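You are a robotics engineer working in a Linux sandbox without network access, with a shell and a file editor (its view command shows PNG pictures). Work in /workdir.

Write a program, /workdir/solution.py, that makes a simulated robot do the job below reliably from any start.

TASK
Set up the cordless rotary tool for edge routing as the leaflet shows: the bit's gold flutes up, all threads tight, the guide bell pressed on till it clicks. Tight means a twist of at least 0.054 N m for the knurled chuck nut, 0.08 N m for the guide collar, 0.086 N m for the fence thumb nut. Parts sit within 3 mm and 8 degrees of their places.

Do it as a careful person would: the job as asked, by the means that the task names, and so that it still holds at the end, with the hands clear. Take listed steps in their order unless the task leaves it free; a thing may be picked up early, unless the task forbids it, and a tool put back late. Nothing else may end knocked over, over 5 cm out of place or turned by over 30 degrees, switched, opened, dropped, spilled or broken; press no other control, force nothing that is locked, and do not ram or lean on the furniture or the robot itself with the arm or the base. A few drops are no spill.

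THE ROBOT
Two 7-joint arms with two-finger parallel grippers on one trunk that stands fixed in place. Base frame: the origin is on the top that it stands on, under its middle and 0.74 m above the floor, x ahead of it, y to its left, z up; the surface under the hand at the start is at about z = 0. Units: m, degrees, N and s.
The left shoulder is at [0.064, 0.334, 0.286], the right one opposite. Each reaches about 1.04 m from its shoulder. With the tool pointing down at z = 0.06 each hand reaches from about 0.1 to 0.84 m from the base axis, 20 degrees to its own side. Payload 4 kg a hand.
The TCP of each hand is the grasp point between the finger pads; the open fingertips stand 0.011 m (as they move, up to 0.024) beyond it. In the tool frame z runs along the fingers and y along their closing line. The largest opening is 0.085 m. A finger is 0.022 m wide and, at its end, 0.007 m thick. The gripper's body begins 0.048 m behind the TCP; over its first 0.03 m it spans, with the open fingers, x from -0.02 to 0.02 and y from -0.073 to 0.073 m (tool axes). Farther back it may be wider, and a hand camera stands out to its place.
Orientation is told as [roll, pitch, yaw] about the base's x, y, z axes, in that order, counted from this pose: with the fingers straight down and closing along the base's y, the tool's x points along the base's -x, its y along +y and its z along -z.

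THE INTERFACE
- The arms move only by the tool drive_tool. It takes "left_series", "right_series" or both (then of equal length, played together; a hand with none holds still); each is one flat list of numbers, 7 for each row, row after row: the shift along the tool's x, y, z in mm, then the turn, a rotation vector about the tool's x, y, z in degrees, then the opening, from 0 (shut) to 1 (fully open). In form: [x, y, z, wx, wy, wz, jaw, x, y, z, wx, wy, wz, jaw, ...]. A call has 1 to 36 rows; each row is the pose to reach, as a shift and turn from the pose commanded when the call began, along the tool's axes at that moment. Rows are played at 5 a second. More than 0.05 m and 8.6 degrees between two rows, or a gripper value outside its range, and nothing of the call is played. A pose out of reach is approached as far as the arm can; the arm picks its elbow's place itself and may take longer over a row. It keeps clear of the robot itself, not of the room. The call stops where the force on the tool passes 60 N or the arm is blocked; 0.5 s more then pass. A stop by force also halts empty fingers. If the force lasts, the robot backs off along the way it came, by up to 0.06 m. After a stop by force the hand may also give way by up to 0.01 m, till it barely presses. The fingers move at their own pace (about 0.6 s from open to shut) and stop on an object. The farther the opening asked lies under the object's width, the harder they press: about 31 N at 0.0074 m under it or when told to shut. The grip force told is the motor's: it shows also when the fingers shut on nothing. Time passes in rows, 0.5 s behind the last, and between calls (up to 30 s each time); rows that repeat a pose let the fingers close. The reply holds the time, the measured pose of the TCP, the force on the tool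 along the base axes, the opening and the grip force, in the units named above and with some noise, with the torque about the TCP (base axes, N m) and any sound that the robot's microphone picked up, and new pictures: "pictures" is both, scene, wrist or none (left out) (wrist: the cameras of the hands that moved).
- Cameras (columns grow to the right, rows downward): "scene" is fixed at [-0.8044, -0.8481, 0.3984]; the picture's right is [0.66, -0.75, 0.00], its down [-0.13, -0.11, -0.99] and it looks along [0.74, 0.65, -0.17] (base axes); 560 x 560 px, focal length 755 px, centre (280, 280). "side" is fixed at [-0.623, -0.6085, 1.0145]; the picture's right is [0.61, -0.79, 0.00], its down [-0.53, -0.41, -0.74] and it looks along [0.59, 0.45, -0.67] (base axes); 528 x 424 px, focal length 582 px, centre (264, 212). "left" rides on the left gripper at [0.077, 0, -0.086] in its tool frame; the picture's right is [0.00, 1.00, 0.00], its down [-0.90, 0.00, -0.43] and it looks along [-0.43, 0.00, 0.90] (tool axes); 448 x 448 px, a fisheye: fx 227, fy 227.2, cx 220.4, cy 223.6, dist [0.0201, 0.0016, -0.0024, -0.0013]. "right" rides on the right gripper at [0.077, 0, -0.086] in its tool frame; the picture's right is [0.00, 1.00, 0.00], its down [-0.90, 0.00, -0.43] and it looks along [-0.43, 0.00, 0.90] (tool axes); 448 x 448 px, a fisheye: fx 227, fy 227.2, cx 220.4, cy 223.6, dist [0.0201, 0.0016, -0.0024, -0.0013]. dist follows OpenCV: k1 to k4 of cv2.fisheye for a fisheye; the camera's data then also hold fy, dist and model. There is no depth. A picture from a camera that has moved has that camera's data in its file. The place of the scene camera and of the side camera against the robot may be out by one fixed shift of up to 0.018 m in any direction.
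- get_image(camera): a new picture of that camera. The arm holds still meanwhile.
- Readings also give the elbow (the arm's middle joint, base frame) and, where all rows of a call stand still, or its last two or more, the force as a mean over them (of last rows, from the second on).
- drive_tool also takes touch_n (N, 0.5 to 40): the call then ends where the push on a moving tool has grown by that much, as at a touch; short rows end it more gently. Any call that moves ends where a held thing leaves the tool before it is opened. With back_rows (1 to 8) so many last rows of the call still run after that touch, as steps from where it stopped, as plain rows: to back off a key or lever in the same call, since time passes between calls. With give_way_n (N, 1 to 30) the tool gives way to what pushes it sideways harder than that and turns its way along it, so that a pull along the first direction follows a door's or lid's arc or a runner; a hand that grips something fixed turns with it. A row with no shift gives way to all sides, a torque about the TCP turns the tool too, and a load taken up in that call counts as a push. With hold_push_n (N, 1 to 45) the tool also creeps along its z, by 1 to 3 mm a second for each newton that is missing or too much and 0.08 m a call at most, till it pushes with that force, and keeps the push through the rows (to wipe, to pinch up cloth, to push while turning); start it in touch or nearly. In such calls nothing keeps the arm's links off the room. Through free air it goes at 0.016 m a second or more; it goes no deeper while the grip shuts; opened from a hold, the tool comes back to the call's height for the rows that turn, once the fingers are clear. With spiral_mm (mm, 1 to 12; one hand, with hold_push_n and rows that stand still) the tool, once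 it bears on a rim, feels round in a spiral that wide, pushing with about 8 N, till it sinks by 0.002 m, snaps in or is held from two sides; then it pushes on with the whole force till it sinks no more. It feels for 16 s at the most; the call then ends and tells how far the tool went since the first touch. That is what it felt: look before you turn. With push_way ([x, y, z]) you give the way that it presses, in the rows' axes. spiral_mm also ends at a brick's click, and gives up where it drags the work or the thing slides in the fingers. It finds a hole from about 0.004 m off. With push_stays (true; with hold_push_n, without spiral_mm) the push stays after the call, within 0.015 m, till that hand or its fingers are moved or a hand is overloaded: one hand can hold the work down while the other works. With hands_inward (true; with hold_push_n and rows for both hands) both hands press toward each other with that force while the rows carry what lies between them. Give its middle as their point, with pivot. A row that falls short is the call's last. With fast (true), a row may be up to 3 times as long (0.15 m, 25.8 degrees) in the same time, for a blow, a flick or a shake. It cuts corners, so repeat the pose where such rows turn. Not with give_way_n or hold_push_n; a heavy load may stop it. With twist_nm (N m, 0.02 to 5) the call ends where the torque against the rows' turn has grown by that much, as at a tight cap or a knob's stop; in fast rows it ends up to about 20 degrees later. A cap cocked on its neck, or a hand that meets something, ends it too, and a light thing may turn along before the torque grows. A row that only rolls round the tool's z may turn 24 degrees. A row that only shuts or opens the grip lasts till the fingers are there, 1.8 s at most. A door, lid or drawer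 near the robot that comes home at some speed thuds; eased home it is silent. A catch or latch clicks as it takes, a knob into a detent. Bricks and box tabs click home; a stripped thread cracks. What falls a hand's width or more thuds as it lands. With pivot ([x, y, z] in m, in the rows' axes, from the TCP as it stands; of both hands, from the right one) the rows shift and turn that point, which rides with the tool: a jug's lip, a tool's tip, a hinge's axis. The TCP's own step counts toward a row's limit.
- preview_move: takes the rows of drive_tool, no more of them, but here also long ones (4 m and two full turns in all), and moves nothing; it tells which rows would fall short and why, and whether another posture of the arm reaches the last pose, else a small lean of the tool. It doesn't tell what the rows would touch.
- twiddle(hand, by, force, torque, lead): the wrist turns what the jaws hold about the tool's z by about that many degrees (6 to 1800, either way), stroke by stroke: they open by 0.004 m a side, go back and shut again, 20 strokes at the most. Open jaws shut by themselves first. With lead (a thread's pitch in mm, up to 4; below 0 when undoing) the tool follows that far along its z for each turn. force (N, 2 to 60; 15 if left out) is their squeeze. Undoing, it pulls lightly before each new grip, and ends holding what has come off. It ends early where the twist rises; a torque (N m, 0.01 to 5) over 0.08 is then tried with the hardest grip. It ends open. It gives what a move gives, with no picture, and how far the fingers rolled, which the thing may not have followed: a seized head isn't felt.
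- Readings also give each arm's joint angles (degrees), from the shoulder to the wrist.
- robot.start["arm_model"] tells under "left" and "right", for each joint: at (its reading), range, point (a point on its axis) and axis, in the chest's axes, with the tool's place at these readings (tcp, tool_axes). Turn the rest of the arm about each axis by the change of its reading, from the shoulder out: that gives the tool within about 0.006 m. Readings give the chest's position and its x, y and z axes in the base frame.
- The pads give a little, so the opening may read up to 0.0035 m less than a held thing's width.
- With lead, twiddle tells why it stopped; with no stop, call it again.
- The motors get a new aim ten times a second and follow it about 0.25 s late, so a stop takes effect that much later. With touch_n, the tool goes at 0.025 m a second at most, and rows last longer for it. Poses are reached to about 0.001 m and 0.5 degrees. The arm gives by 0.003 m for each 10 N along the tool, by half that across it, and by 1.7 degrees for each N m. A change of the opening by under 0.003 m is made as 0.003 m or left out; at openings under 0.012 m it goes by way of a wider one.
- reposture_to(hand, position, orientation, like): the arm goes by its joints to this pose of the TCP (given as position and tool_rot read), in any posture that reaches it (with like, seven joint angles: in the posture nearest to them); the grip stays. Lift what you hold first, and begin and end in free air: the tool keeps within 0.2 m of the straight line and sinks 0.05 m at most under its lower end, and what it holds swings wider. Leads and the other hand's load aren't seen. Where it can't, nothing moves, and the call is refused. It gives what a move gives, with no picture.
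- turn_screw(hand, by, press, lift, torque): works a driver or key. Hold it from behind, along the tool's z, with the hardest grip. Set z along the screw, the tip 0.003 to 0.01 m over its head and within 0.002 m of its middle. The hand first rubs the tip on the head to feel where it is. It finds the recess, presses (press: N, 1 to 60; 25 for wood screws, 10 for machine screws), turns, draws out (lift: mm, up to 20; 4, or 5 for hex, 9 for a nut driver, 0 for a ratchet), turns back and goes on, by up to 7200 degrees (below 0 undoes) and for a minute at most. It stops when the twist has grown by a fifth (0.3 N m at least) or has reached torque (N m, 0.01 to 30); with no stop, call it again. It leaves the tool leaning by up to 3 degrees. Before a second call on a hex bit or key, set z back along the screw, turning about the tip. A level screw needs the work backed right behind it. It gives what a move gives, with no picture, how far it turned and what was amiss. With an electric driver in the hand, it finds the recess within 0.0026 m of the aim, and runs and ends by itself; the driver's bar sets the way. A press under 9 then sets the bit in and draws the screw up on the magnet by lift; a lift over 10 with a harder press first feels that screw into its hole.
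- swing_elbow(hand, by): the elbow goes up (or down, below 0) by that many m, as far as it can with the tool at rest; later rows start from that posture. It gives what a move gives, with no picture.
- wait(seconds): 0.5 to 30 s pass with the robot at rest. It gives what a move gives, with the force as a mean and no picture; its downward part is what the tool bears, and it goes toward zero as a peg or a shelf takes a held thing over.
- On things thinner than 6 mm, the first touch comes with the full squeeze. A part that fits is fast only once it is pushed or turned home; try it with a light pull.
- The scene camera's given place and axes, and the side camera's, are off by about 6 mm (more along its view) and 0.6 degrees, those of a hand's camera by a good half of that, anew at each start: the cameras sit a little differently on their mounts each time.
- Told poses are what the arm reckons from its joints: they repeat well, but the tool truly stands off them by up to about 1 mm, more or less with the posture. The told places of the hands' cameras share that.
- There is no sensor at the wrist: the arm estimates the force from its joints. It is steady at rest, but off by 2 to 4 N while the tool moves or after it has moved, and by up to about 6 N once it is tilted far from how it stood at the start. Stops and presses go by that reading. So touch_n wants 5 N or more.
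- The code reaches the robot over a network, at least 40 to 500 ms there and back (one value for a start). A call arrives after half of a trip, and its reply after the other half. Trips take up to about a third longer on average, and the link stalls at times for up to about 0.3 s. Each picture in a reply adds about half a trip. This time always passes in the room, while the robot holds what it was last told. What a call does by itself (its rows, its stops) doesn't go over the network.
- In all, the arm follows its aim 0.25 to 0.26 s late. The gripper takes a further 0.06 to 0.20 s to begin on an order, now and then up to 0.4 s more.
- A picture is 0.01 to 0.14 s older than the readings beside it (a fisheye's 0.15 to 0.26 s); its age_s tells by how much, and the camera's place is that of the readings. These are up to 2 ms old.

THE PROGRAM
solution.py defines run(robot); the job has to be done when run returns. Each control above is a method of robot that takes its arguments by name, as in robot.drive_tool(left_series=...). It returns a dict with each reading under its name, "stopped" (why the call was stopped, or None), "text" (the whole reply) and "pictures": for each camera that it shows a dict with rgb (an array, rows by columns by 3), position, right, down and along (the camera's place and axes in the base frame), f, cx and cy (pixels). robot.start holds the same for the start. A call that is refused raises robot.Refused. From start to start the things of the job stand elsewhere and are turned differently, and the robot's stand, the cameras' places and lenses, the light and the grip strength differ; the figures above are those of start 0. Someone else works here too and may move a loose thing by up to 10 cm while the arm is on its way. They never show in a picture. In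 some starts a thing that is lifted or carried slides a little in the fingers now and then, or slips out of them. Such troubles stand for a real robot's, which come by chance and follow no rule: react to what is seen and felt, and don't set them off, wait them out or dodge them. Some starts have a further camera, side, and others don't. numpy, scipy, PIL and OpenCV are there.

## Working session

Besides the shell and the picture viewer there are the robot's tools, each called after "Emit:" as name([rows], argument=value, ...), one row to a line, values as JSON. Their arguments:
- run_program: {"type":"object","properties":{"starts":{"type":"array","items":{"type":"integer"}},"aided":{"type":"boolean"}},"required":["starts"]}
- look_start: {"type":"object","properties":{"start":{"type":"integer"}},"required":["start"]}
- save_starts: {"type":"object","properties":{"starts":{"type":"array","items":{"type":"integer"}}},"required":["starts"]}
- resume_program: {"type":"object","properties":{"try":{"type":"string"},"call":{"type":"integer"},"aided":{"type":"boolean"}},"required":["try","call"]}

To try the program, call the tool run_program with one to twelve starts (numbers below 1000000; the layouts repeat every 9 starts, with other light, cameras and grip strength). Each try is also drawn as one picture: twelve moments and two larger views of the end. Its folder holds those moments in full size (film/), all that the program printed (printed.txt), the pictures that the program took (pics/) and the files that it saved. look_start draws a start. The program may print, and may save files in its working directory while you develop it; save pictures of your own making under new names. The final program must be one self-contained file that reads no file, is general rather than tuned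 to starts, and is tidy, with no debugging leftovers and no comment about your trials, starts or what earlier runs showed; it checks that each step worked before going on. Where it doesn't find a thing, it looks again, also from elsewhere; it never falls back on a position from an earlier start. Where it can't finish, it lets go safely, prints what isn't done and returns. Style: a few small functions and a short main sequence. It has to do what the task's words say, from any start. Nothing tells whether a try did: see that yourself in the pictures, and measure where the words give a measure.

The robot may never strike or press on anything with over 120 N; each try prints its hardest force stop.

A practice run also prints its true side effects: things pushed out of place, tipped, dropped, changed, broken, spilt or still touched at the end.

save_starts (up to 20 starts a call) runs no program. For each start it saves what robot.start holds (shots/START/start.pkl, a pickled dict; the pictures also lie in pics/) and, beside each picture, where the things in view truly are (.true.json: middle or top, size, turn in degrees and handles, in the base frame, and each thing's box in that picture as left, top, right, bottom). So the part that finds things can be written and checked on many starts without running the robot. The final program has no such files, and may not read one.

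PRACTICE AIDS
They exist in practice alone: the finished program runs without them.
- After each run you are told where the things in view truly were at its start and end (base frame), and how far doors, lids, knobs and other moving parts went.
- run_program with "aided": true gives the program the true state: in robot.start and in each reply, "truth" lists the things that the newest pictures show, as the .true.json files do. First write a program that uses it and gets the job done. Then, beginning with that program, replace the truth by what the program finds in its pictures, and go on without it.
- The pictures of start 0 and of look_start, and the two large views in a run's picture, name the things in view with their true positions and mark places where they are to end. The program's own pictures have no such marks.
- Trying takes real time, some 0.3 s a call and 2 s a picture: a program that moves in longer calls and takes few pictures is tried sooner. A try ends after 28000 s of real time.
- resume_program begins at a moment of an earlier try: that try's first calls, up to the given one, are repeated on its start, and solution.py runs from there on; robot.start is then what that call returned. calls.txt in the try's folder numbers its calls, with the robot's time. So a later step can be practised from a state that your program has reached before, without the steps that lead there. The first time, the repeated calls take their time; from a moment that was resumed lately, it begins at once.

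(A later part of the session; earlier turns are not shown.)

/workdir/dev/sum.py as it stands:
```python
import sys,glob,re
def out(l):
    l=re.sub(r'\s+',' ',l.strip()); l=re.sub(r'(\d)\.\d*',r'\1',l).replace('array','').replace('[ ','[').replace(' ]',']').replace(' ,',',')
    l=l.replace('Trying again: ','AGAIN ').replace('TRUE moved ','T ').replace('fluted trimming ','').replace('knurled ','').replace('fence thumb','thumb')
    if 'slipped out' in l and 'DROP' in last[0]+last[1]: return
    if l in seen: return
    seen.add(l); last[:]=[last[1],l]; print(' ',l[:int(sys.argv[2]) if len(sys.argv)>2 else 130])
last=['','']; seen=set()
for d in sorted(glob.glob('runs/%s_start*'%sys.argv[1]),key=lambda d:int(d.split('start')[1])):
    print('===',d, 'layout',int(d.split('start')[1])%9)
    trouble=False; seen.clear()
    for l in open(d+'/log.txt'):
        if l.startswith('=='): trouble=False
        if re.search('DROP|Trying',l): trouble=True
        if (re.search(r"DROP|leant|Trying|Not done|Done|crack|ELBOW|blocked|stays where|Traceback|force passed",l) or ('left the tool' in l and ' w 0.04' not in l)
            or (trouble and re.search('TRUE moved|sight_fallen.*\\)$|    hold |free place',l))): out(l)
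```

Emit:
run_program(starts=[0,1,3,5], aided=true)

```text
start 0: the program ran to its end; ended at 2560 s after 1626 calls; force stops 3, the hardest at 78 N; side effects: eg bell is still touched; picture: runs/045_start0/film.png
truly, at the start (base frame, m): collet middle [0.155, 0.08, 0.023], turned -90.0 degrees; fluted trimming bit middle [0.155, 0.13, 0.041], turned -90.0 degrees; edge fence middle [0.3, -0.306, 0.009], turned -117.0 degrees; knurled chuck nut middle [0.166, 0.168, 0.023], turned -89.0 degrees; guide collar middle [0.065, 0.132, 0.017], turned -57.0 degrees; guide bell middle [0.162, -0.203, 0.036], turned -87.0 degrees; fence thumb nut middle [0.037, -0.115, 0.007], turned -107.0 degrees; fence thumb nut middle [0.08, -0.207, 0.007], turned -65.0 degrees; edge guide leaflet middle [0.311, 0.076, 0.133], turned -97.0 degrees; cordless rotary tool middle [0.125, -0.05, 0.087], turned -90.0 degrees; sander leaflet middle [0.339, -0.65, 0.133], turned -90.0 degrees
truly, at the end (base frame, m): edge fence middle [0.301, -0.306, 0.009], turned -115.0 degrees; knurled chuck nut middle [0.166, 0.167, 0.023], turned -88.0 degrees; guide collar middle [0.051, 0.078, 0.017], turned -70.0 degrees; guide bell middle [0.153, -0.164, 0.234], turned -152.0 degrees; fence thumb nut middle [0.037, -0.114, 0.007], turned -88.0 degrees; fence thumb nut middle [0.155, -0.304, 0.007], turned 62.0 degrees; cordless rotary tool middle [0.125, -0.05, 0.087], turned -90.0 degrees; worn sanding sleeve middle [0.125, -0.74, 0.117], turned -90.0 degrees; edge guide leaflet middle [0.311, 0.076, 0.133], turned -97.0 degrees; new rubber drum middle [0.145, -0.91, 0.03], turned -90.0 degrees; scrap tray middle [0.115, -0.52, 0.015], turned -90.0 degrees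; sander leaflet middle [0.339, -0.65, 0.133], turned -90.0 degrees
Done ['collet FAILED', 'chuck nut picked', 'guide collar picked', 'thumb nut FAILED', 'guide bell FAILED']

start 1: the program ran to its end; ended at 1129 s after 793 calls; force stops 2, the hardest at 68 N; side effects: none; picture: runs/045_start1/film.png
truly, at the start (base frame, m): collet middle [0.155, 0.08, 0.023], turned -90.0 degrees; fluted trimming bit middle [0.155, 0.13, 0.041], turned -90.0 degrees; edge fence middle [0.268, -0.243, 0.009], turned -59.0 degrees; knurled chuck nut middle [0.163, 0.188, 0.023], turned -95.0 degrees; guide collar middle [0.079, 0.12, 0.017], turned -119.0 degrees; guide bell middle [0.17, -0.224, 0.036], turned -68.0 degrees; fence thumb nut middle [0.081, -0.196, 0.007], turned -103.0 degrees; fence thumb nut middle [0.027, -0.14, 0.007], turned -103.0 degrees; edge guide leaflet middle [0.341, 0.105, 0.133], turned -88.0 degrees; cordless rotary tool middle [0.125, -0.05, 0.087], turned -90.0 degrees; sander leaflet middle [0.339, -0.65, 0.133], turned -90.0 degrees
truly, at the end (base frame, m): collet middle [0.135, -0.005, 0.016], turned -90.0 degrees; fluted trimming bit middle [0.155, 0.131, 0.041], turned -108.0 degrees; edge fence middle [0.235, -0.2, 0.009], turned -58.0 degrees; knurled chuck nut middle [0.161, 0.2, 0.023], turned -45.0 degrees; guide collar middle [0.08, 0.12, 0.017], turned -119.0 degrees; guide bell middle [0.126, -0.197, 0.036], turned -30.0 degrees; fence thumb nut middle [0.139, -0.232, 0.007], turned 105.0 degrees; fence thumb nut middle [0.027, -0.139, 0.007], turned -104.0 degrees; cordless rotary tool middle [0.125, -0.05, 0.087], turned -90.0 degrees; worn sanding sleeve middle [0.125, -0.74, 0.117],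 turned -90.0 degrees; edge guide leaflet middle [0.341, 0.105, 0.133], turned -88.0 degrees; scrap tray middle [0.115, -0.52, 0.015], turned -90.0 degrees; new rubber drum middle [0.145, -0.91, 0.03], turned -90.0 degrees; sander leaflet middle [0.339, -0.65, 0.133], turned -90.0 degrees
Done ['collet FAILED', 'bit picked', 'thumb nut picked', 'fence picked']

start 3: the program ran to its end; ended at 1555 s after 945 calls; force stops 0; side effects: none; picture: runs/045_start3/film.png
truly, at the start (base frame, m): collet middle [0.155, 0.08, 0.023], turned -90.0 degrees; fluted trimming bit middle [0.155, 0.13, 0.041], turned -90.0 degrees; edge fence middle [0.266, -0.3, 0.009], turned -76.0 degrees; knurled chuck nut middle [0.161, 0.157, 0.023], turned -94.0 degrees; guide collar middle [0.064, 0.118, 0.017], turned -86.0 degrees; guide bell middle [0.132, -0.179, 0.036], turned -94.0 degrees; fence thumb nut middle [0.058, -0.206, 0.007], turned -110.0 degrees; fence thumb nut middle [-0.011, -0.187, 0.007], turned -78.0 degrees; edge guide leaflet middle [0.295, 0.155, 0.133], turned -91.0 degrees; sander leaflet middle [0.339, -0.65, 0.133], turned -90.0 degrees; cordless rotary tool middle [0.125, -0.05, 0.087], turned -90.0 degrees; worn sanding sleeve middle [0.125, -0.74, 0.117], turned -90.0 degrees; scrap tray middle [0.115, -0.52, 0.015], turned -90.0 degrees
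truly, at the end (base frame, m): edge fence middle [0.265, -0.3, 0.009], turned -76.0 degrees; guide collar middle [0.064, 0.117, 0.017], turned -86.0 degrees; guide bell middle [0.169, -0.226, 0.026], turned 161.0 degrees; fence thumb nut middle [0.057, -0.207, 0.007], turned -113.0 degrees; fence thumb nut middle [-0.011, -0.187, 0.007], turned -78.0 degrees; cordless rotary tool middle [0.125, -0.05, 0.087], turned -90.0 degrees; worn sanding sleeve middle [0.125, -0.74, 0.117], turned -90.0 degrees; scrap tray middle [0.115, -0.52, 0.015], turned -90.0 degrees; edge guide leaflet middle [0.295, 0.155, 0.133], turned -91.0 degrees; new rubber drum middle [0.145, -0.91, 0.03], turned -90.0 degrees; sander leaflet middle [0.339, -0.65, 0.133], turned -90.0 degrees
Done ['collet ok', 'guide bell FAILED']

start 5: the program ran to its end; ended at 860 s after 648 calls; force stops 0; side effects: eg nut is still touched; eg bit is still touched; picture: runs/045_start5/film.png
truly, at the start (base frame, m): collet middle [0.155, 0.08, 0.023], turned -90.0 degrees; fluted trimming bit middle [0.155, 0.13, 0.041], turned -90.0 degrees; edge fence middle [0.228, -0.331, 0.009], turned -72.0 degrees; knurled chuck nut middle [0.165, 0.177, 0.023], turned -88.0 degrees; guide collar middle [0.087, 0.149, 0.017], turned -114.0 degrees; guide bell middle [0.211, -0.179, 0.036], turned -99.0 degrees; fence thumb nut middle [0.012, -0.135, 0.007], turned -110.0 degrees; fence thumb nut middle [0.05, -0.111, 0.007], turned -95.0 degrees; edge guide leaflet middle [0.307, 0.139, 0.133], turned -85.0 degrees; cordless rotary tool middle [0.125, -0.05, 0.087], turned -90.0 degrees; sander leaflet middle [0.339, -0.65, 0.133], turned -90.0 degrees; scrap tray middle [0.115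, -0.52, 0.015], turned -90.0 degrees
truly, at the end (base frame, m): collet middle [-0.034, 0.189, 0.003], turned 60.0 degrees; fluted trimming bit middle [0.155, 0.128, 0.041], turned -72.0 degrees; edge fence middle [0.228, -0.331, 0.009], turned -72.0 degrees; knurled chuck nut middle [0.157, 0.151, 0.062], turned -85.0 degrees; guide collar middle [0.087, 0.149, 0.017], turned -114.0 degrees; guide bell middle [0.211, -0.179, 0.036], turned -99.0 degrees; fence thumb nut middle [0.012, -0.135, 0.007], turned -110.0 degrees; fence thumb nut middle [0.049, -0.111, 0.007], turned -95.0 degrees; edge guide leaflet middle [0.307, 0.139, 0.133], turned -85.0 degrees; cordless rotary tool middle [0.125, -0.05, 0.087], turned -90.0 degrees; blue t-shirt middle [0.064, 0.567, 0.032], its own corners (two of the hem, then the upper outer ends) [[0.059, 0.646, 0.001], [0.069, 0.574, 0.001], [-0.034, 0.517, 0.001], [0.141, 0.622, 0.001]], the middle of its top edge [0.042, 0.483, 0.005], 20% lying open
Traceback rn r
  File "solution.py", line 560, in move
    return self.play(self.stations(self.aim, pose, stride))
           ~~~~~~~~~^^^^^^^^^^^^^^^^^^^^^^^^^^^^^^^^^^^^^^^
  File "solution.py", line 551, in play
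    self.read(self.robot.drive_tool(**self.series(chunk, self.jaw), **options))
              ~~~~~~~~~~~~~~~~~~~~~^^^^^^^^^^^^^^^^^^^^^^^^^^^^^^^^^^^^^^^^^^^
  File "solution.py", line 1362, in g
    _N[0]+=1; r=f(**k)
                ~^^^^^
           ~~~~~~~~~~~~^^
Refused: row 1 steps farther than a row can; nothing moved
```

```bash
cd /workdir && python3 dev/sum.py 045 | head -130
```

```text
=== runs/045_start0 layout 0
  DROP #87 collet leg 2 from [135 -5 203 202]
  T collet [136 -4 16] yaw -89 tilt 0
  AGAIN the collet is where the hand cannot get at it.
  T thumb nut [157 -249 7] yaw -71 tilt 0
  AGAIN the collet has been moved.
  AGAIN the right hand could not get to its place.
  T bit [156 129 41] yaw -112 tilt 4
  hold chuck nut 0 [0 0 7] lean 0
  DROP #450 guide collar leg 1 from [77 94 129 210]
  T guide collar [51 78 17] yaw -70 tilt 0
  hold guide collar 0 [0 0 4] lean 0
  DROP #571 thumb nut leg 0 from [36 -114 43 -120]
  sight_fallen #622 thumb nut [157 -256 10] (90, 0, ([157, -248, 7, 143, 90]))
  T guide bell [202 -297 36] yaw -16 tilt 15
  T thumb nut [155 -304 7] yaw 62 tilt 0
  AGAIN the fingers missed the thumb nut.
  AGAIN the left hand could not get to its place.
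  T guide bell [222 -303 26] yaw -17 tilt 52
  AGAIN the thumb nut is not where it should be.
  AGAIN the thumb nut has been moved.
  AGAIN something is in the way beside the fence.
  T guide bell [225 -304 26] yaw -17 tilt 52
  T guide bell [227 -304 26] yaw -18 tilt 52
  AGAIN the guide bell cannot be taken upright.
  T guide bell [215 -254 36] yaw -89 tilt 0
  hold guide bell 0 [-11 0 -1] lean 0
  DROP #1328 guide bell leg 0 from [193 -195 83 -90]
  T guide bell [194 -241 26] yaw -89 tilt 52
  sight_fallen #1355 guide bell [188 -241 29] (52, 0, ([193, -245, 47, -89, 52]))
  hold guide bell 52 [-6 0 -7] lean -36
  free place #1385 [283 -246 50 -10 -36]
  T guide bell [321 -251 26] yaw -9 tilt 52
  sight_fallen #1422 guide bell [326 -254 29] (52, 0, ([325, -251, 47, -11, 52]))
  hold guide bell 52 [4 0 -8] lean 52
  free place #1450 [204 -246 38 -70 0]
  T guide bell [209 -255 26] yaw 112 tilt 52
  sight_fallen #1476 guide bell [203 -252 29] (52, 0, ([206, -251, 47, 111, 52]))
  hold guide bell 52 [9 -0 -5] lean 16
  free place #1505 [99 -183 50 -50 16]
  T guide bell [73 -154 26] yaw 130 tilt 52
  sight_fallen #1534 guide bell [68 -148 29] (52, 0, ([70, -150, 47, 129, 52]))
  hold guide bell 52 [4 0 -9] lean 52
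  free place #1562 [227 -227 37 -50 0]
  T guide bell [234 -233 26] yaw 130 tilt 52
  sight_fallen #1587 guide bell [228 -228 29] (52, 0, ([230, -230, 47, 131, 52]))
  hold guide bell 52 [-7 -0 -7] lean -36
  free place #1617 [101 -195 50 -150 -36]
  ! #1621 t=2556 l [99 -196 107] [1, -3, -1] w 0 the left upper arm leant on something, up to 72 N | hardest press of base, trunk or
  ! #1622 t=2556 l [99 -196 106] [3, -2, -4] w 0 the left upper arm leant on something, up to 63 N | hardest press of base, trunk or
  ! #1624 t=2558 l [107 -190 126] [2, -3, -1] w 0 the left upper arm leant on something, up to 61 N | hardest press of base, trunk o
  ! #1625 t=2559 l [120 -182 167] [-1, -6, -8] w 0 the left upper arm leant on something, up to 72 N | hardest press of base, trunk 
  ! #1626 t=2560 l [153 -163 249] [1, -2, -3] w 0 the left upper arm leant on something, up to 9 N | hardest press of base, trunk or
  Done ['collet FAILED', 'chuck nut picked', 'guide collar picked', 'thumb nut FAILED', 'guide bell FAILED']
=== runs/045_start1 layout 1
  DROP #88 collet leg 2 from [135 -3 203 202]
  T collet [135 -5 16] yaw -90 tilt 0
  AGAIN the collet is where the hand cannot get at it.
  sight_fallen #201 collet [274 -211 6] (90, 0, ([276, -211, 3, 34, 90]))
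  AGAIN something is in the way beside the collet.
  T edge fence [266 -243 9] yaw -59 tilt 0
  DROP #272 bit leg 0 from [155 130 100 150]
  AGAIN the right hand could not get to its place.
  T bit [155 132 41] yaw -108 tilt 4
  hold bit 0 [-0 0 -9] lean 0
  AGAIN the chuck nut has slid in the fingers.
  T chuck nut [161 200 23] yaw -45 tilt 0
  hold chuck nut 0 [0 0 8] lean 0
  DROP #556 thumb nut leg 1 from [91 -158 113 45]
  T guide bell [189 -260 26] yaw -57 tilt 52
  T thumb nut [139 -232 7] yaw 105 tilt 90
  AGAIN the thumb nut slipped out of the fingers.
  hold thumb nut 0 [-0 0 13] lean 0
  DROP #639 fence leg 0 from [233 -197 39 -58]
  T edge fence [235 -199 9] yaw -58 tilt 0
  hold fence 0 [-0 0 11] lean 0
  T guide bell [171 -267 26] yaw -50 tilt 52
  Done ['collet FAILED', 'bit picked', 'thumb nut picked', 'fence picked']
=== runs/045_start3 layout 3
  DROP #87 collet leg 1 from [145 42 64 202]
  T collet [146 42 10] yaw -91 tilt 0
  hold collet 0 [0 0 16] lean 0
  AGAIN something is in the way beside the chuck nut.
  DROP #614 guide bell leg 0 from [133 -165 150 -93]
  T guide bell [142 -197 26] yaw -48 tilt 78
  sight_fallen #641 guide bell [135 -185 29] (78, 0, ([130, -187, 26, -138, 78]))
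  T guide bell [143 -196 26] yaw -48 tilt 78
  hold guide bell 78 [17 -45 37] lean 78
  free place #667 [154 -176 63 -110 0]
  T guide bell [171 -213 26] yaw 160 tilt 78
  sight_fallen #693 guide bell [176 -222 29] (78, 0, ([184, -215, 26, 69, 78]))
  AGAIN something is in the way beside the guide bell.
  T guide bell [171 -215 26] yaw 160 tilt 78
  sight_fallen #731 guide bell [175 -224 29] (78, 0, ([183, -217, 26, 70, 78]))
  sight_fallen #769 guide bell [174 -226 29] (78, 0, ([183, -218, 26, 70, 78]))
  T guide bell [170 -217 26] yaw 160 tilt 77
  sight_fallen #807 guide bell [175 -225 29] (78, 0, ([183, -219, 26, 70, 78]))
  T guide bell [169 -218 27] yaw 160 tilt 75
  T guide bell [170 -220 26] yaw 160 tilt 78
  sight_fallen #845 guide bell [174 -226 29] (78, 0, ([183, -223, 26, 70, 78]))
  T guide bell [169 -221 26] yaw 160 tilt 77
  T guide bell [170 -222 26] yaw 161 tilt 78
  sight_fallen #885 guide bell [175 -231 29] (78, 0, ([182, -224, 26, 70, 78]))
  T guide bell [169 -224 26] yaw 161 tilt 78
  sight_fallen #925 guide bell [174 -232 29] (78, 0, ([181, -226, 26, 71, 78]))
  T guide bell [168 -225 26] yaw 161 tilt 78
  Done ['collet ok', 'guide bell FAILED']
=== runs/045_start5 layout 5
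  DROP #84 collet leg 0 from [146 43 63 202]
  T collet [146 33 3] yaw 3 tilt 90
  sight_fallen #124 collet [144 30 6] (90, 0, ([146, 33, 11, 101, 63]))
  hold collet 90 [0 0 14] lean -46
  free place #151 [23 136 26 130 17]
  T collet [27 136 3] yaw 40 tilt 90
  sight_fallen #194 collet [30 132 6] (90, 0, ([28, 135, 3, -50, 90]))
  hold collet 90 [-2 -0 20] lean 90
  free place #224 [-13 135 24 170 0]
  T collet [-13 139 3] yaw 80 tilt 90
  sight_fallen #253 collet [-7 137 6] (90, 0, ([-12, 138, 3, -9, 90]))
  hold collet 90 [7 -0 20] lean 90
  free place #287 [-44 137 24 170 0]
  T collet [-54 143 3] yaw 80 tilt 90
  AGAIN something is in the way beside the collet.
  sight_fallen #436 collet [-47 140 6] (90, 0, ([-51, 142, 3, -8, 90]))
  hold collet 90 [-1 -0 20] lean 90
  free place #475 [-32 183 24 150 0]
  T collet [-34 189 3] yaw 60 tilt 90
  sight_fallen #502 collet [-27 184 6] (90, 0, ([-31, 188, 3, -33, 90]))
  ! #517 t=697 r [60 132 90] [0, -0, 0] w 0 the right upper arm leant on something, up to 75 N | head pan, tilt: [-19, 61] | hardest
  ! #518 t=699 r [59 132 90] [-0, 0, 1] w 0 the right upper arm leant on something, up to 73 N | head pan, tilt: [-19, 61] | hardest
```

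```bash
cd /workdir; ls; wc -l src/* src_v4/*; cat src/1_vision.py
```

```text
dev
log.txt
pics
runs
shots
solution.py
src
src_v1
src_v2
src_v3
src_v4
start0
   252 src/1_vision.py
   205 src/2_parts.py
   222 src/3_hand.py
   666 src/4_steps.py
   247 src_v4/1_vision.py
   185 src_v4/2_parts.py
   214 src_v4/3_hand.py
   603 src_v4/4_steps.py
  2594 total
"""Sets up the cordless rotary tool for edge routing, in the leaflet's order.

The right hand fits the collet, bit, chuck nut and collar, the left hand the bell, fence and thumb nuts.
Things are found with the hand cameras, by matching their outlines at their known heights.
A pose is [x, y, z, heading] in m and degrees; a fifth figure tells how far the thing leans toward its heading.
A hand's heading is the side on which its camera stands out.
"""
import re
from copy import copy
from dataclasses import dataclass, replace
from itertools import product

import cv2
import numpy as np
from scipy.optimize import least_squares
from scipy.spatial import ConvexHull
from scipy.spatial.transform import Rotation

MM = 0.001


class Unfinished(Exception):
    """A step could not be done."""


# ---------------------------------------------------------------- poses and outlines

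def spin(heading, tilt=0.0):
    """Axes with that heading, tipped over toward it by tilt."""
    return Rotation.from_euler("ZY", [heading, tilt], degrees=True).as_matrix()


def shifted(pose, x=0.0, y=0.0, z=0.0, turn=0.0):
    """The pose moved along its own axes."""
    return np.r_[pose[:3] + spin(pose[3]) @ [x, y, z], pose[3] + turn, pose[4:]]


def placed(pose, z=None, heading=None):
    """The pose with another height or heading."""
    return np.r_[pose[:2], pose[2] if z is None else z, pose[3] if heading is None else heading, pose[4:]]


def apart(a, b):
    """Distance of two poses in plan."""
    return np.linalg.norm(np.subtract(a[:2], b[:2]))


def is_within(points, pose, half_size):
    """Whether each point lies, in plan, in a rectangle round a pose."""
    return (np.abs((points - pose[:3]) @ spin(pose[3]))[..., :2] < half_size).all(axis=-1)


def wrapped(angle, middle=0.0):
    return (angle - middle + 180) % 360 - 180 + middle


def grid(centre, cells, cell):
    """Points of the level plane round centre, in rows along x."""
    steps = np.arange(-cells, cells + 1) * cell
    return np.dstack(np.meshgrid(steps, steps, 0, indexing="ij")) + centre[:3]


def circle(radius, brighter=0, centre=(0, 0), arc=(0, 360), count=24, wall=0):
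    """An outline: rows of [x, y, z, the way on in x, y, z, brighter, wall], anticlockwise, from sizes in mm.

    brighter is 1 where the outside is the brighter side, -1 where the inside is, 0 for either.
    wall is the height of a side face that looks like the top, so that its lower edge shows instead.
    """
    angles = np.radians(np.linspace(*arc, count, endpoint=False))
    return np.array([((centre[0] + radius * x) * MM, (centre[1] + radius * y) * MM, 0, -y, x, 0, brighter, wall * MM)
                     for x, y in zip(np.cos(angles), np.sin(angles))])


def sides(corners, brighter=0, count=14, wall=0):
    """An outline along a chain of corners."""
    corners = np.array([(x, y, 0) for x, y in corners]) * MM
    return np.array([(*a + step * (b - a), *(b - a) / np.linalg.norm(b - a), brighter, wall * MM)
                     for a, b in zip(corners, corners[1:]) for step in np.linspace(0.08, 0.92, count)])


def box(back, front, half_width, brighter=0):
    return sides([(back, -half_width), (front, -half_width), (front, half_width),
                  (back, half_width), (back, -half_width)], brighter)


def drum(radius, bottom, top, top_radius=None):
    """Corners of a round solid, from sizes in mm."""
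    return np.vstack([circle(radius)[:, :3] + [0, 0, bottom * MM],
                      circle(top_radius or radius)[:, :3] + [0, 0, top * MM]])


def block(xs, ys, zs):
    return np.array(list(product(xs, ys, zs))) * MM


def silhouette(corners, brighter, eye, count=48):
    """The outline of a convex solid as it shows from eye."""
    rays = (corners - eye) @ Rotation.align_vectors(eye - corners.mean(0), [0, 0, 1])[0].as_matrix()
    hull = corners[ConvexHull(rays[:, :2] / rays[:, 2:]).vertices]
    ways = np.roll(hull, -1, axis=0) - hull
    lengths = np.linalg.norm(ways, axis=1)
    ends, marks = np.cumsum(lengths), (np.arange(count) + 0.5) / count * lengths.sum()
    side = np.searchsorted(ends, marks)
    way = (ways / lengths[:, None])[side]
    return np.c_[hull[side] + way * (marks - (ends - lengths)[side])[:, None], way, np.tile([brighter, 0], (count, 1))]


def laid(outline, pose, on=0.0):
    """An outline's points in the base frame, each taken on along its way by so much."""
    return (outline[:, :3] + on * outline[:, 3:6]) @ spin(*pose[3:]).T + pose[:3]


def cast(outline, pose, eye):
    """An outline cast from eye on the level plane through the pose: rows of [x, y, outward x, outward y, brighter]."""
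    rays = np.array([laid(outline, pose, on) - eye for on in (0, 0.1 * MM)])
    points, ahead = (eye - pose[:3] + rays * (pose[2] - eye[2]) / rays[..., 2:])[..., :2]
    way = (ahead - points) / np.linalg.norm(ahead - points, axis=1)[:, None]
    return np.c_[points, way[:, 1], -way[:, 0], outline[:, 6]]


# ---------------------------------------------------------------- pictures

class View:
    """A fisheye picture, and where it was taken. The mount is the camera's own shift and turn off its told place."""

    def __init__(self, picture, mount):
        self.rgb = picture["rgb"].astype(np.float32)
        self.focal = np.array([picture["f"], picture["fy"]])
        self.centre = np.array([picture["cx"], picture["cy"]])
        self.bend = [*picture["dist"][::-1], 1]
        self.told_position = np.array(picture["position"])
        self.told_axes = Rotation.from_matrix(np.c_[picture["right"], picture["down"], picture["along"]]).as_matrix()
        self.remount(mount)

    def remount(self, mount):
        self.position = self.told_position + self.told_axes @ mount[:3]
        self.axes = self.told_axes @ Rotation.from_rotvec(mount[3:]).as_matrix()
        return self

    def toned(self, tone):
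        """The same view, bright where it has that tone."""
        view = copy(self)
        view.rgb = np.dstack([(60 + 150 * tone(self.rgb)).clip(0)] * 3)
        return view

    def project(self, points):
        local = (points - self.position) @ self.axes
        aside = np.hypot(local[..., 0], local[..., 1]) + 1e-12
        angle = np.arctan2(aside, local[..., 2])
        scale = angle * np.polyval(self.bend, angle ** 2) / aside
        return local[..., :2] * scale[..., None] * self.focal + self.centre

    def at(self, pixels):
        return cv2.remap(self.rgb, pixels.astype(np.float32), None, cv2.INTER_CUBIC, borderMode=cv2.BORDER_REPLICATE)

    def plan(self, centre, cells, cell):
        """The level plane through centre as seen from above, and which of it lies in the picture."""
        pixels = self.project(grid(centre, cells, cell))
        return self.at(pixels).clip(0), np.linalg.norm(pixels - self.centre, axis=2) < 0.95 * self.focal[0]

    def pixel_size(self, point):
        return np.linalg.norm(point[:3] - self.position) / self.focal[0]


def edge_fields(image, seen):
    """Edge directions of a plan, levelled in strength: two signed layers and two that ignore the sign."""
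    gx, gy = np.gradient(cv2.GaussianBlur(np.sqrt(image), (0, 0), 1.0), axis=(0, 1))
    xx, yy, xy = (gx * gx).mean(2), (gy * gy).mean(2), (gx * gy).mean(2)
    power = xx + yy + 0.12 ** 2
    fields = np.dstack([gx.mean(2) / np.sqrt(power), gy.mean(2) / np.sqrt(power), (xx - yy) / power, 2 * xy / power])
    return fields * seen[..., None]


def outline_scores(fields, shape, margin, cell):
    """How well a cast outline fits the edge fields at each cell that lies margin cells inside them."""
    nx, ny, sign = shape[:, 2:].T
    weights = np.c_[sign * nx, sign * ny, (sign == 0) * (nx * nx - ny * ny), (sign == 0) * 2 * nx * ny]
    kernel = np.zeros((2 * margin + 1, 2 * margin + 1, 4), np.float32)
    np.add.at(kernel, tuple(np.rint(shape[:, :2] / cell).astype(int).T + margin), weights / len(shape))
    return cv2.matchTemplate(fields, kernel, cv2.TM_CCORR)


def goldness(image):
    return np.log((image[..., 0] + image[..., 1] + 16) / (2 * image[..., 2] + 16))


def darkness(image):
    return np.log(263 / (image.mean(2) + 8)) / 3


def excess(tones, inner, outer):
    """How much each spot's tone exceeds that of its surroundings; sizes in cells."""
    return cv2.GaussianBlur(tones, (0, 0), inner) - cv2.GaussianBlur(tones, (0, 0), outer)


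def paleness(view, centre, cells, cell, radius):
    """A penalty for each cell round centre where a disc is no more golden than its surroundings."""
    margin = int(6 * radius / cell)
    gold = excess(goldness(view.plan(centre, cells + margin, cell)[0]), 0.6 * radius / cell, 3 * radius / cell)
    return np.clip(0.5 - 5 * gold[margin:-margin, margin:-margin], 0, 1)


def flute_scores(view, tip, cells, cell):
    """How much a thin gold rod seems to stand at each cell round tip, with its upper end at that height."""
    layers = []
    for depth in np.linspace(1, 23, 12) * MM:
        image, seen = view.plan(tip[:3] - [0, 0, depth], cells, cell)
        layers.append(excess(goldness(image) * seen, MM / cell, 3 * MM / cell))
    return np.mean(layers, axis=0)


def trace(view, outline, pose, reach):
    """Where the picture's edges lie beside the outline: pixels, their normals and how sure each is."""
    pixels = view.project(laid(outline, pose))
    along = view.project(laid(outline, pose, 0.1 * MM)) - pixels
    along /= np.linalg.norm(along, axis=1)[:, None]
    across = np.c_[-along[:, 1], along[:, 0]]
    steps = np.arange(-reach - 0.5, reach + 0.55, 0.1)
    rays = pixels[:, None] + steps[:, None] * across[:, None]
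    profiles = np.mean([view.at(rays + aside * along[:, None]) for aside in (-0.7, 0, 0.7)], axis=0)
    change = profiles[:, 10:] - profiles[:, :-10]
    sign = outline[:, 6:7]
    strength = np.where(sign != 0, change.mean(2) * sign, np.sqrt((change ** 2).mean(2)))
    best = strength.argmax(1)
    sure = np.clip(strength.max(1) / 12 - 0.3, 0, 1) * (best > 0) * (best < strength.shape[1] - 1)
    return pixels + steps[5 + best, None] * across, across, sure


def misfit(view, outline, edges, pose):
    pixels, across, sure = edges
    return ((view.project(laid(outline, pose)) - pixels) * across).sum(1) * sure


class Clutter:
    """A map of how unlike the bare top each place round centre looks, from 0 to 1."""

    CELL, CELLS = 2 * MM, 150

    def __init__(self, views, centre):
        self.centre = np.r_[centre[:2], 6 * MM]
        maps = []
        for view in views:
            image, seen = view.plan(self.centre, self.CELLS, self.CELL)
            tones = np.dstack([np.log(image.mean(2) + 8) / 0.5, goldness(image) / 0.2])
            maps.append(np.where(seen, np.linalg.norm(tones - np.median(tones[seen], axis=0), axis=2), 1))
        self.map = np.clip(2 * np.min(maps, axis=0) - 1, 0, 1)

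    def under(self, pose, xs, ys=None):
        """The mean over a grid of places, given in the pose's axes."""
        offsets = np.dstack(np.meshgrid(xs, xs if ys is None else ys)).reshape(-1, 2) @ spin(pose[3])[:2, :2].T
        cells = np.rint((pose[:2] + offsets - self.centre[:2]) / self.CELL).astype(int) + self.CELLS
        return self.map[tuple(cells.clip(0, 2 * self.CELLS).T)].mean()
```

```bash
cd /workdir; cat src/2_parts.py
```

```text
# ---------------------------------------------------------------- the parts

@dataclass(eq=False)
class Part:
    name: str
    outline: object       # of its top face; the bit has none and is told by its flutes
    height: float         # of that face above its foot
    width: float = 0.0    # between the fingers
    reach: float = 0.0    # height of the TCP above that face when gripping
    least: float = 0.6    # score from which it counts as seen
    turns: bool = False   # whether its heading matters
    gold: float = 0.0     # radius of a golden patch round its origin
    vague: float = 1.0    # how much less exactly than a plain ring its outline is found
    ahead: float = 0.0    # how far it is gripped from the middle of that face, along its heading
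    solids: tuple = ()    # convex pieces, where it is told by their silhouettes instead
    tilt: float = 0.0     # how far it has fallen over toward its heading
    spare: float = 0.01   # how much wider than it the fingers open

    @property
    def jaw(self):
        """The opening with which the fingers go round it."""
        return self.width + self.spare

    def edges(self, pose, eye):
        """The outline that shows from eye when the part has that pose."""
        eye = (eye - pose[:3]) @ spin(*pose[3:])
        if self.solids:
            return np.vstack([silhouette(*solid, eye) for solid in self.solids])
        outline = self.outline.copy()
        outline[:, 2] -= outline[:, 7] * (np.cross(eye - outline[:, :3], outline[:, 3:6])[:, 2] > 0)
        return outline


def rings(hole, rim, brighter=0):
    return np.vstack([circle(hole, 1), circle(rim, brighter)])


STAND = Part("tool stand", np.vstack([box(-42.5, 42.5, 42.5), box(-23, 23, 23, 1)]), 46 * MM, least=0.4, turns=True)
RACK = Part("rack", box(-85, 85, 20, -1), 12 * MM, turns=True)
LEAFLET = Part("leaflet", None, 0.0, turns=True, solids=[(block((0, 2), (-210, 210), (0, 100)), 0)])
SHAFT = Part("tool shaft", rings(2.7, 4.1, -1), 167 * MM)
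COLLET = Part("collet", rings(1.8, 3.5), 20 * MM, 7 * MM, 16 * MM, least=0.5, gold=3.5 * MM)
BIT = Part("bit", None, 58 * MM, 3.2 * MM, -8 * MM, least=0.15)
CHUCK_NUT = Part("chuck nut", rings(1.7, 5.9), 22 * MM, 15 * MM, 8 * MM)
CHUCK_TOP = replace(CHUCK_NUT, outline=circle(5.9, -1, count=36))
COLLAR = Part("guide collar", rings(10, 13.6), 33 * MM, 30 * MM, 3 * MM, least=0.5)
BELL = Part("guide bell", np.vstack([circle(29, arc=(55, 310), count=32, wall=3), circle(19, count=32),
                                     sides([(21, -29), (56, -29), (56, 29), (21, 29)], wall=3)]),
            53 * MM, 58 * MM, -3 * MM, least=0.52, turns=True, vague=2, ahead=11.5 * MM)
FENCE = Part("fence", np.vstack([circle(2.45, 1, (13, side), count=12) for side in (-20, 20)] + [box(-19, 24, 29, -1)]),
             10 * MM, 58 * MM, 11 * MM, turns=True)
FENCE_TOP = replace(FENCE, outline=box(-19, 24, 29, -1), vague=8)
THUMB_NUT = Part("thumb nut", rings(2, 7.6), 14 * MM, 16 * MM, 12.5 * MM, gold=7.6 * MM)


@dataclass(eq=False)
class Fallen(Part):
    """A part that has fallen over. Its origin is on its axis, and the TCP's place is told from there."""
    tone: object = goldness   # by which it stands out from the top
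    lies: float = 0.0         # height of its origin above the top
    aside: float = 0.0        # how far it is gripped to the left of its origin
    floor: float = 1.5 * MM   # how near to its foot the fingertips may come
    askew: float = 0.0        # how far off its axis the hand may be turned, to grip it just for moving it
    slides: tuple = (0,)      # how far from the usual place it may be gripped for that


def fallen(part, tilt, lies, height, solids, **changes):
    """A part on its side, from its pieces' heights above its foot, and the heights of its origin. Sizes in mm."""
    solids = [(corners - [0, 0, height * MM], brighter) for corners, brighter in solids]
    shape = Fallen(part.name, None, height * MM, part.width, least=0.55, turns=True, solids=solids, tilt=tilt)
    return replace(shape, lies=lies * MM, **changes)


def bell_on_side(side):
    """The bell lying with its plate to the left (1) or right (-1). It is gripped by its upper stud."""
    plate = np.vstack([drum(29, 50, 53), block((21, 56), (-29, 29), (50, 53))])
    solids = [(corners @ spin(90 * side).T, -1) for corners in (plate, drum(18, 17, 50, 25), drum(18, 0, 17))]
    return fallen(BELL, 78, 26, 38, solids, tone=darkness, least=0.45, width=4 * MM, spare=0.018,
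                  ahead=-32 * MM, aside=45 * MM * side, reach=24 * MM, floor=54.5 * MM)


SHORT = {"spare": 0.02, "askew": 90, "slides": (0, -8 * MM, 8 * MM)}
FALLEN = {
    COLLET: [fallen(COLLET, 90, 3.3, 11, [(drum(3.5, 12, 20), -1), (drum(2.7, 0, 12), -1)], **SHORT)],
    BIT: [fallen(BIT, 90, 1.6, 46, [(drum(1.6, 34, 58), -1), (drum(1.6, 0, 34), 1)], floor=23 * MM,
                 reach=5 * MM, spare=9 * MM, askew=30, slides=np.arange(-5, -46, -8) * MM)],
    CHUCK_NUT: [fallen(CHUCK_NUT, 90, 7.3, 9, [(drum(7.5, 0, 17), -1), (drum(6.2, 17, 22), 1)], least=0.5, **SHORT)],
    COLLAR: [fallen(COLLAR, 90, 15.5, 19, [(drum(15, 4, 33), -1), (drum(16.5, 0, 4), -1)], tone=darkness,
                    floor=6 * MM, **SHORT)],
    BELL: [Fallen(**{**vars(BELL), "tilt": 52}, tone=darkness, lies=47.6 * MM), bell_on_side(1), bell_on_side(-1)],
    THUMB_NUT: [fallen(THUMB_NUT, 90, 7.8, 9, [(drum(8, 4, 14), -1), (drum(4.5, 0, 4), -1)], **SHORT)]}


def score_maps(view, part, poses, cells, cell):
    """For each of the poses, which differ in heading, how well the part fits at each cell round it."""
    if part is BIT:
        yield flute_scores(view, poses[0], cells, cell)
        return
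    shapes = [cast(part.edges(pose, view.position), pose, view.position) for pose in poses]
    margin = int(np.abs(np.vstack(shapes)[:, :2]).max() / cell) + 2
    fields = edge_fields(*view.plan(poses[0], cells + margin, cell))
    penalty = paleness(view, poses[0], cells, cell, part.gold) if part.gold else 0
    for shape in shapes:
        yield outline_scores(fields, shape, margin, cell) - penalty


def spot(views, part, guess, reach, turn=10, allowed=None):
    """The best pose for a part near guess that all views agree on, and its score."""
    poses = [shifted(guess, turn=by) for by in (np.arange(-turn, turn + 1, 3) if part.turns else [0])]
    size = 0 if part is BIT else np.linalg.norm(part.edges(guess, views[0].position)[:, :3], axis=1).max()
    cell = max(0.5 * min(view.pixel_size(guess) for view in views), size / 45)
    cells = int(reach / cell) + 1
    points = grid(guess, cells, cell)
    barred = 10 * ~allowed(points) if allowed else 0
    finds = []
    for pose, *maps in zip(poses, *(score_maps(view, part, poses, cells, cell) for view in views)):
        least = np.min([cv2.dilate(scores, np.ones((3, 3))) for scores in maps], axis=0) - barred
        merit = least + np.mean(maps, axis=0)
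        best = np.unravel_index(np.argmax(merit), merit.shape)
        finds.append((merit[best], np.r_[points[best], pose[3:]], least[best]))
    return max(finds, key=lambda find: find[0])[1:]


def fit_edges(views, part, pose, free):
    """The pose that fits the part's edges best, changed only in the ways that the rows of free give."""
    for search in (2.5, 1.8, 1.3):
        outlines = [part.edges(pose, view.position) for view in views]
        traces = [(view, outline, trace(view, outline, pose, search)) for view, outline in zip(views, outlines)]
        step = least_squares(lambda x: np.hstack([misfit(*traced, pose + x @ free) for traced in traces]),
                             np.zeros(len(free)), loss="cauchy", f_scale=0.4).x
        pose = pose + step @ free
    return pose


def sight(view, part, guess, reach):
    """A part's pose as one close view shows it, or None where it isn't seen. Glare may hide its colour there."""
    pose, score = spot([view], replace(part, gold=0), guess, reach)
    if score < part.least:
        return None
    return fit_edges([view], part, pose, np.diag([MM, MM, MM, 1])[:4 if part.turns else 2])


def sight_held(view, part, guess):
    """The pose of a flat part that may have slid and tipped between the fingers, or None where it isn't seen."""
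    slides = [np.r_[placed(guess, guess[2] - drop * MM), tilt] for drop in range(0, 13, 3) for tilt in range(-15, 16, 5)]
    pose, score = max((spot([view], part, slide, 8 * MM, turn=0) for slide in slides), key=lambda find: find[1])
    return fit_edges([view], part, pose, np.diag([MM, MM, MM, 0, 1])[[0, 1, 2, 4]]) if score >= part.least else None


def cross_flutes(views, guess):
    """Where the bit stands, from views of two sides, or None where it isn't seen."""
    cell, cells = 0.1 * MM, 140
    maps = np.array([flute_scores(view, guess, cells, cell)[90:-90, 90:-90] for view in views])
    row, column = np.unravel_index(np.argmax(maps.sum(0)), maps.shape[1:])
    if maps[:, row, column].min() < BIT.least:
        return None
    return guess + np.r_[(row - 50) * cell, (column - 50) * cell, 0, 0]


def spot_fallen(views, part, place, levels):
    """The way in which a part best seems to lie near a place, on one of the levels: shape, pose and score."""
    return max(((shape, *spot(views, shape, np.r_[place[:2], level + shape.lies, 0, shape.tilt],
                              8 * MM + part.width / 2, turn=180))
                for shape, level in product(FALLEN[part], levels)), key=lambda find: find[2])


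def suspects(views, part, allowed):
    """Places where a patch of the part's tone looks like the part fallen over, the likeliest first."""
    shape, cells, size = FALLEN[part][-1], 260, 1 + 0.3 * part.width / MM
    views = [view.toned(shape.tone) for view in views]
    centre = np.r_[np.mean([view.position[:2] for view in views], axis=0), shape.lies + 3 * MM]
    points, plans = grid(centre, cells, MM), [view.plan(centre, cells, MM) for view in views]
    patches = np.min([excess(image[..., 0], size, 3 * size) * seen for image, seen in plans], axis=0) * allowed(points)
    finds = []
    for _ in range(6):
        best = np.unravel_index(np.argmax(patches), patches.shape)
        finds.append((patches[best], spot_fallen(views, part, points[best], [3 * MM])[2], points[best]))
        patches[np.linalg.norm(points - points[best], axis=2) < 12 * MM + part.width / 2] = 0
    return [place for _, score, place in sorted(finds, key=lambda find: -find[0] * find[1]) if score > 0.4][:3]


def at_rest(part, shape, pose, level):
    """The height and tilt in which a fallen part rests at a pose: on an edge, where it reaches over one."""
    if shape.tilt < 90:
        return placed(pose, z=level(pose[:3]) + shape.lies)
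    along, slopes = np.linspace(0, part.height, 20) - shape.height, np.arange(-10, 11) / 20
    under = level(pose[:3] + np.outer(along, spin(pose[3])[:, 0]))
    heights = (under - np.outer(slopes, along)).max(axis=1)
    best = np.argmin(heights + slopes * along.mean())
    return np.r_[pose[:2], heights[best] + shape.lies, pose[3], 90 - np.degrees(np.arctan(slopes[best]))]


def sight_fallen(views, part, place, level):
    """The shape and pose of a part that close views show fallen over near a place, or None."""
    standing = max(spot(views, part, np.r_[place[:2], base + part.height, 0], part.width, turn=180)[1]
                   for base in (0, RACK.height))
    views = [view.toned(FALLEN[part][0].tone) for view in views]
    shape, pose, score = spot_fallen(views, part, place, (0, RACK.height / 2, RACK.height))
    if score < shape.least or standing > max(score, 0.7):
        return None
    for _ in range(2):
        pose = fit_edges(views, shape, at_rest(part, shape, pose, level), np.diag([MM, MM, MM, 1, 1])[[0, 1, 3]])
    return shape, pose
```

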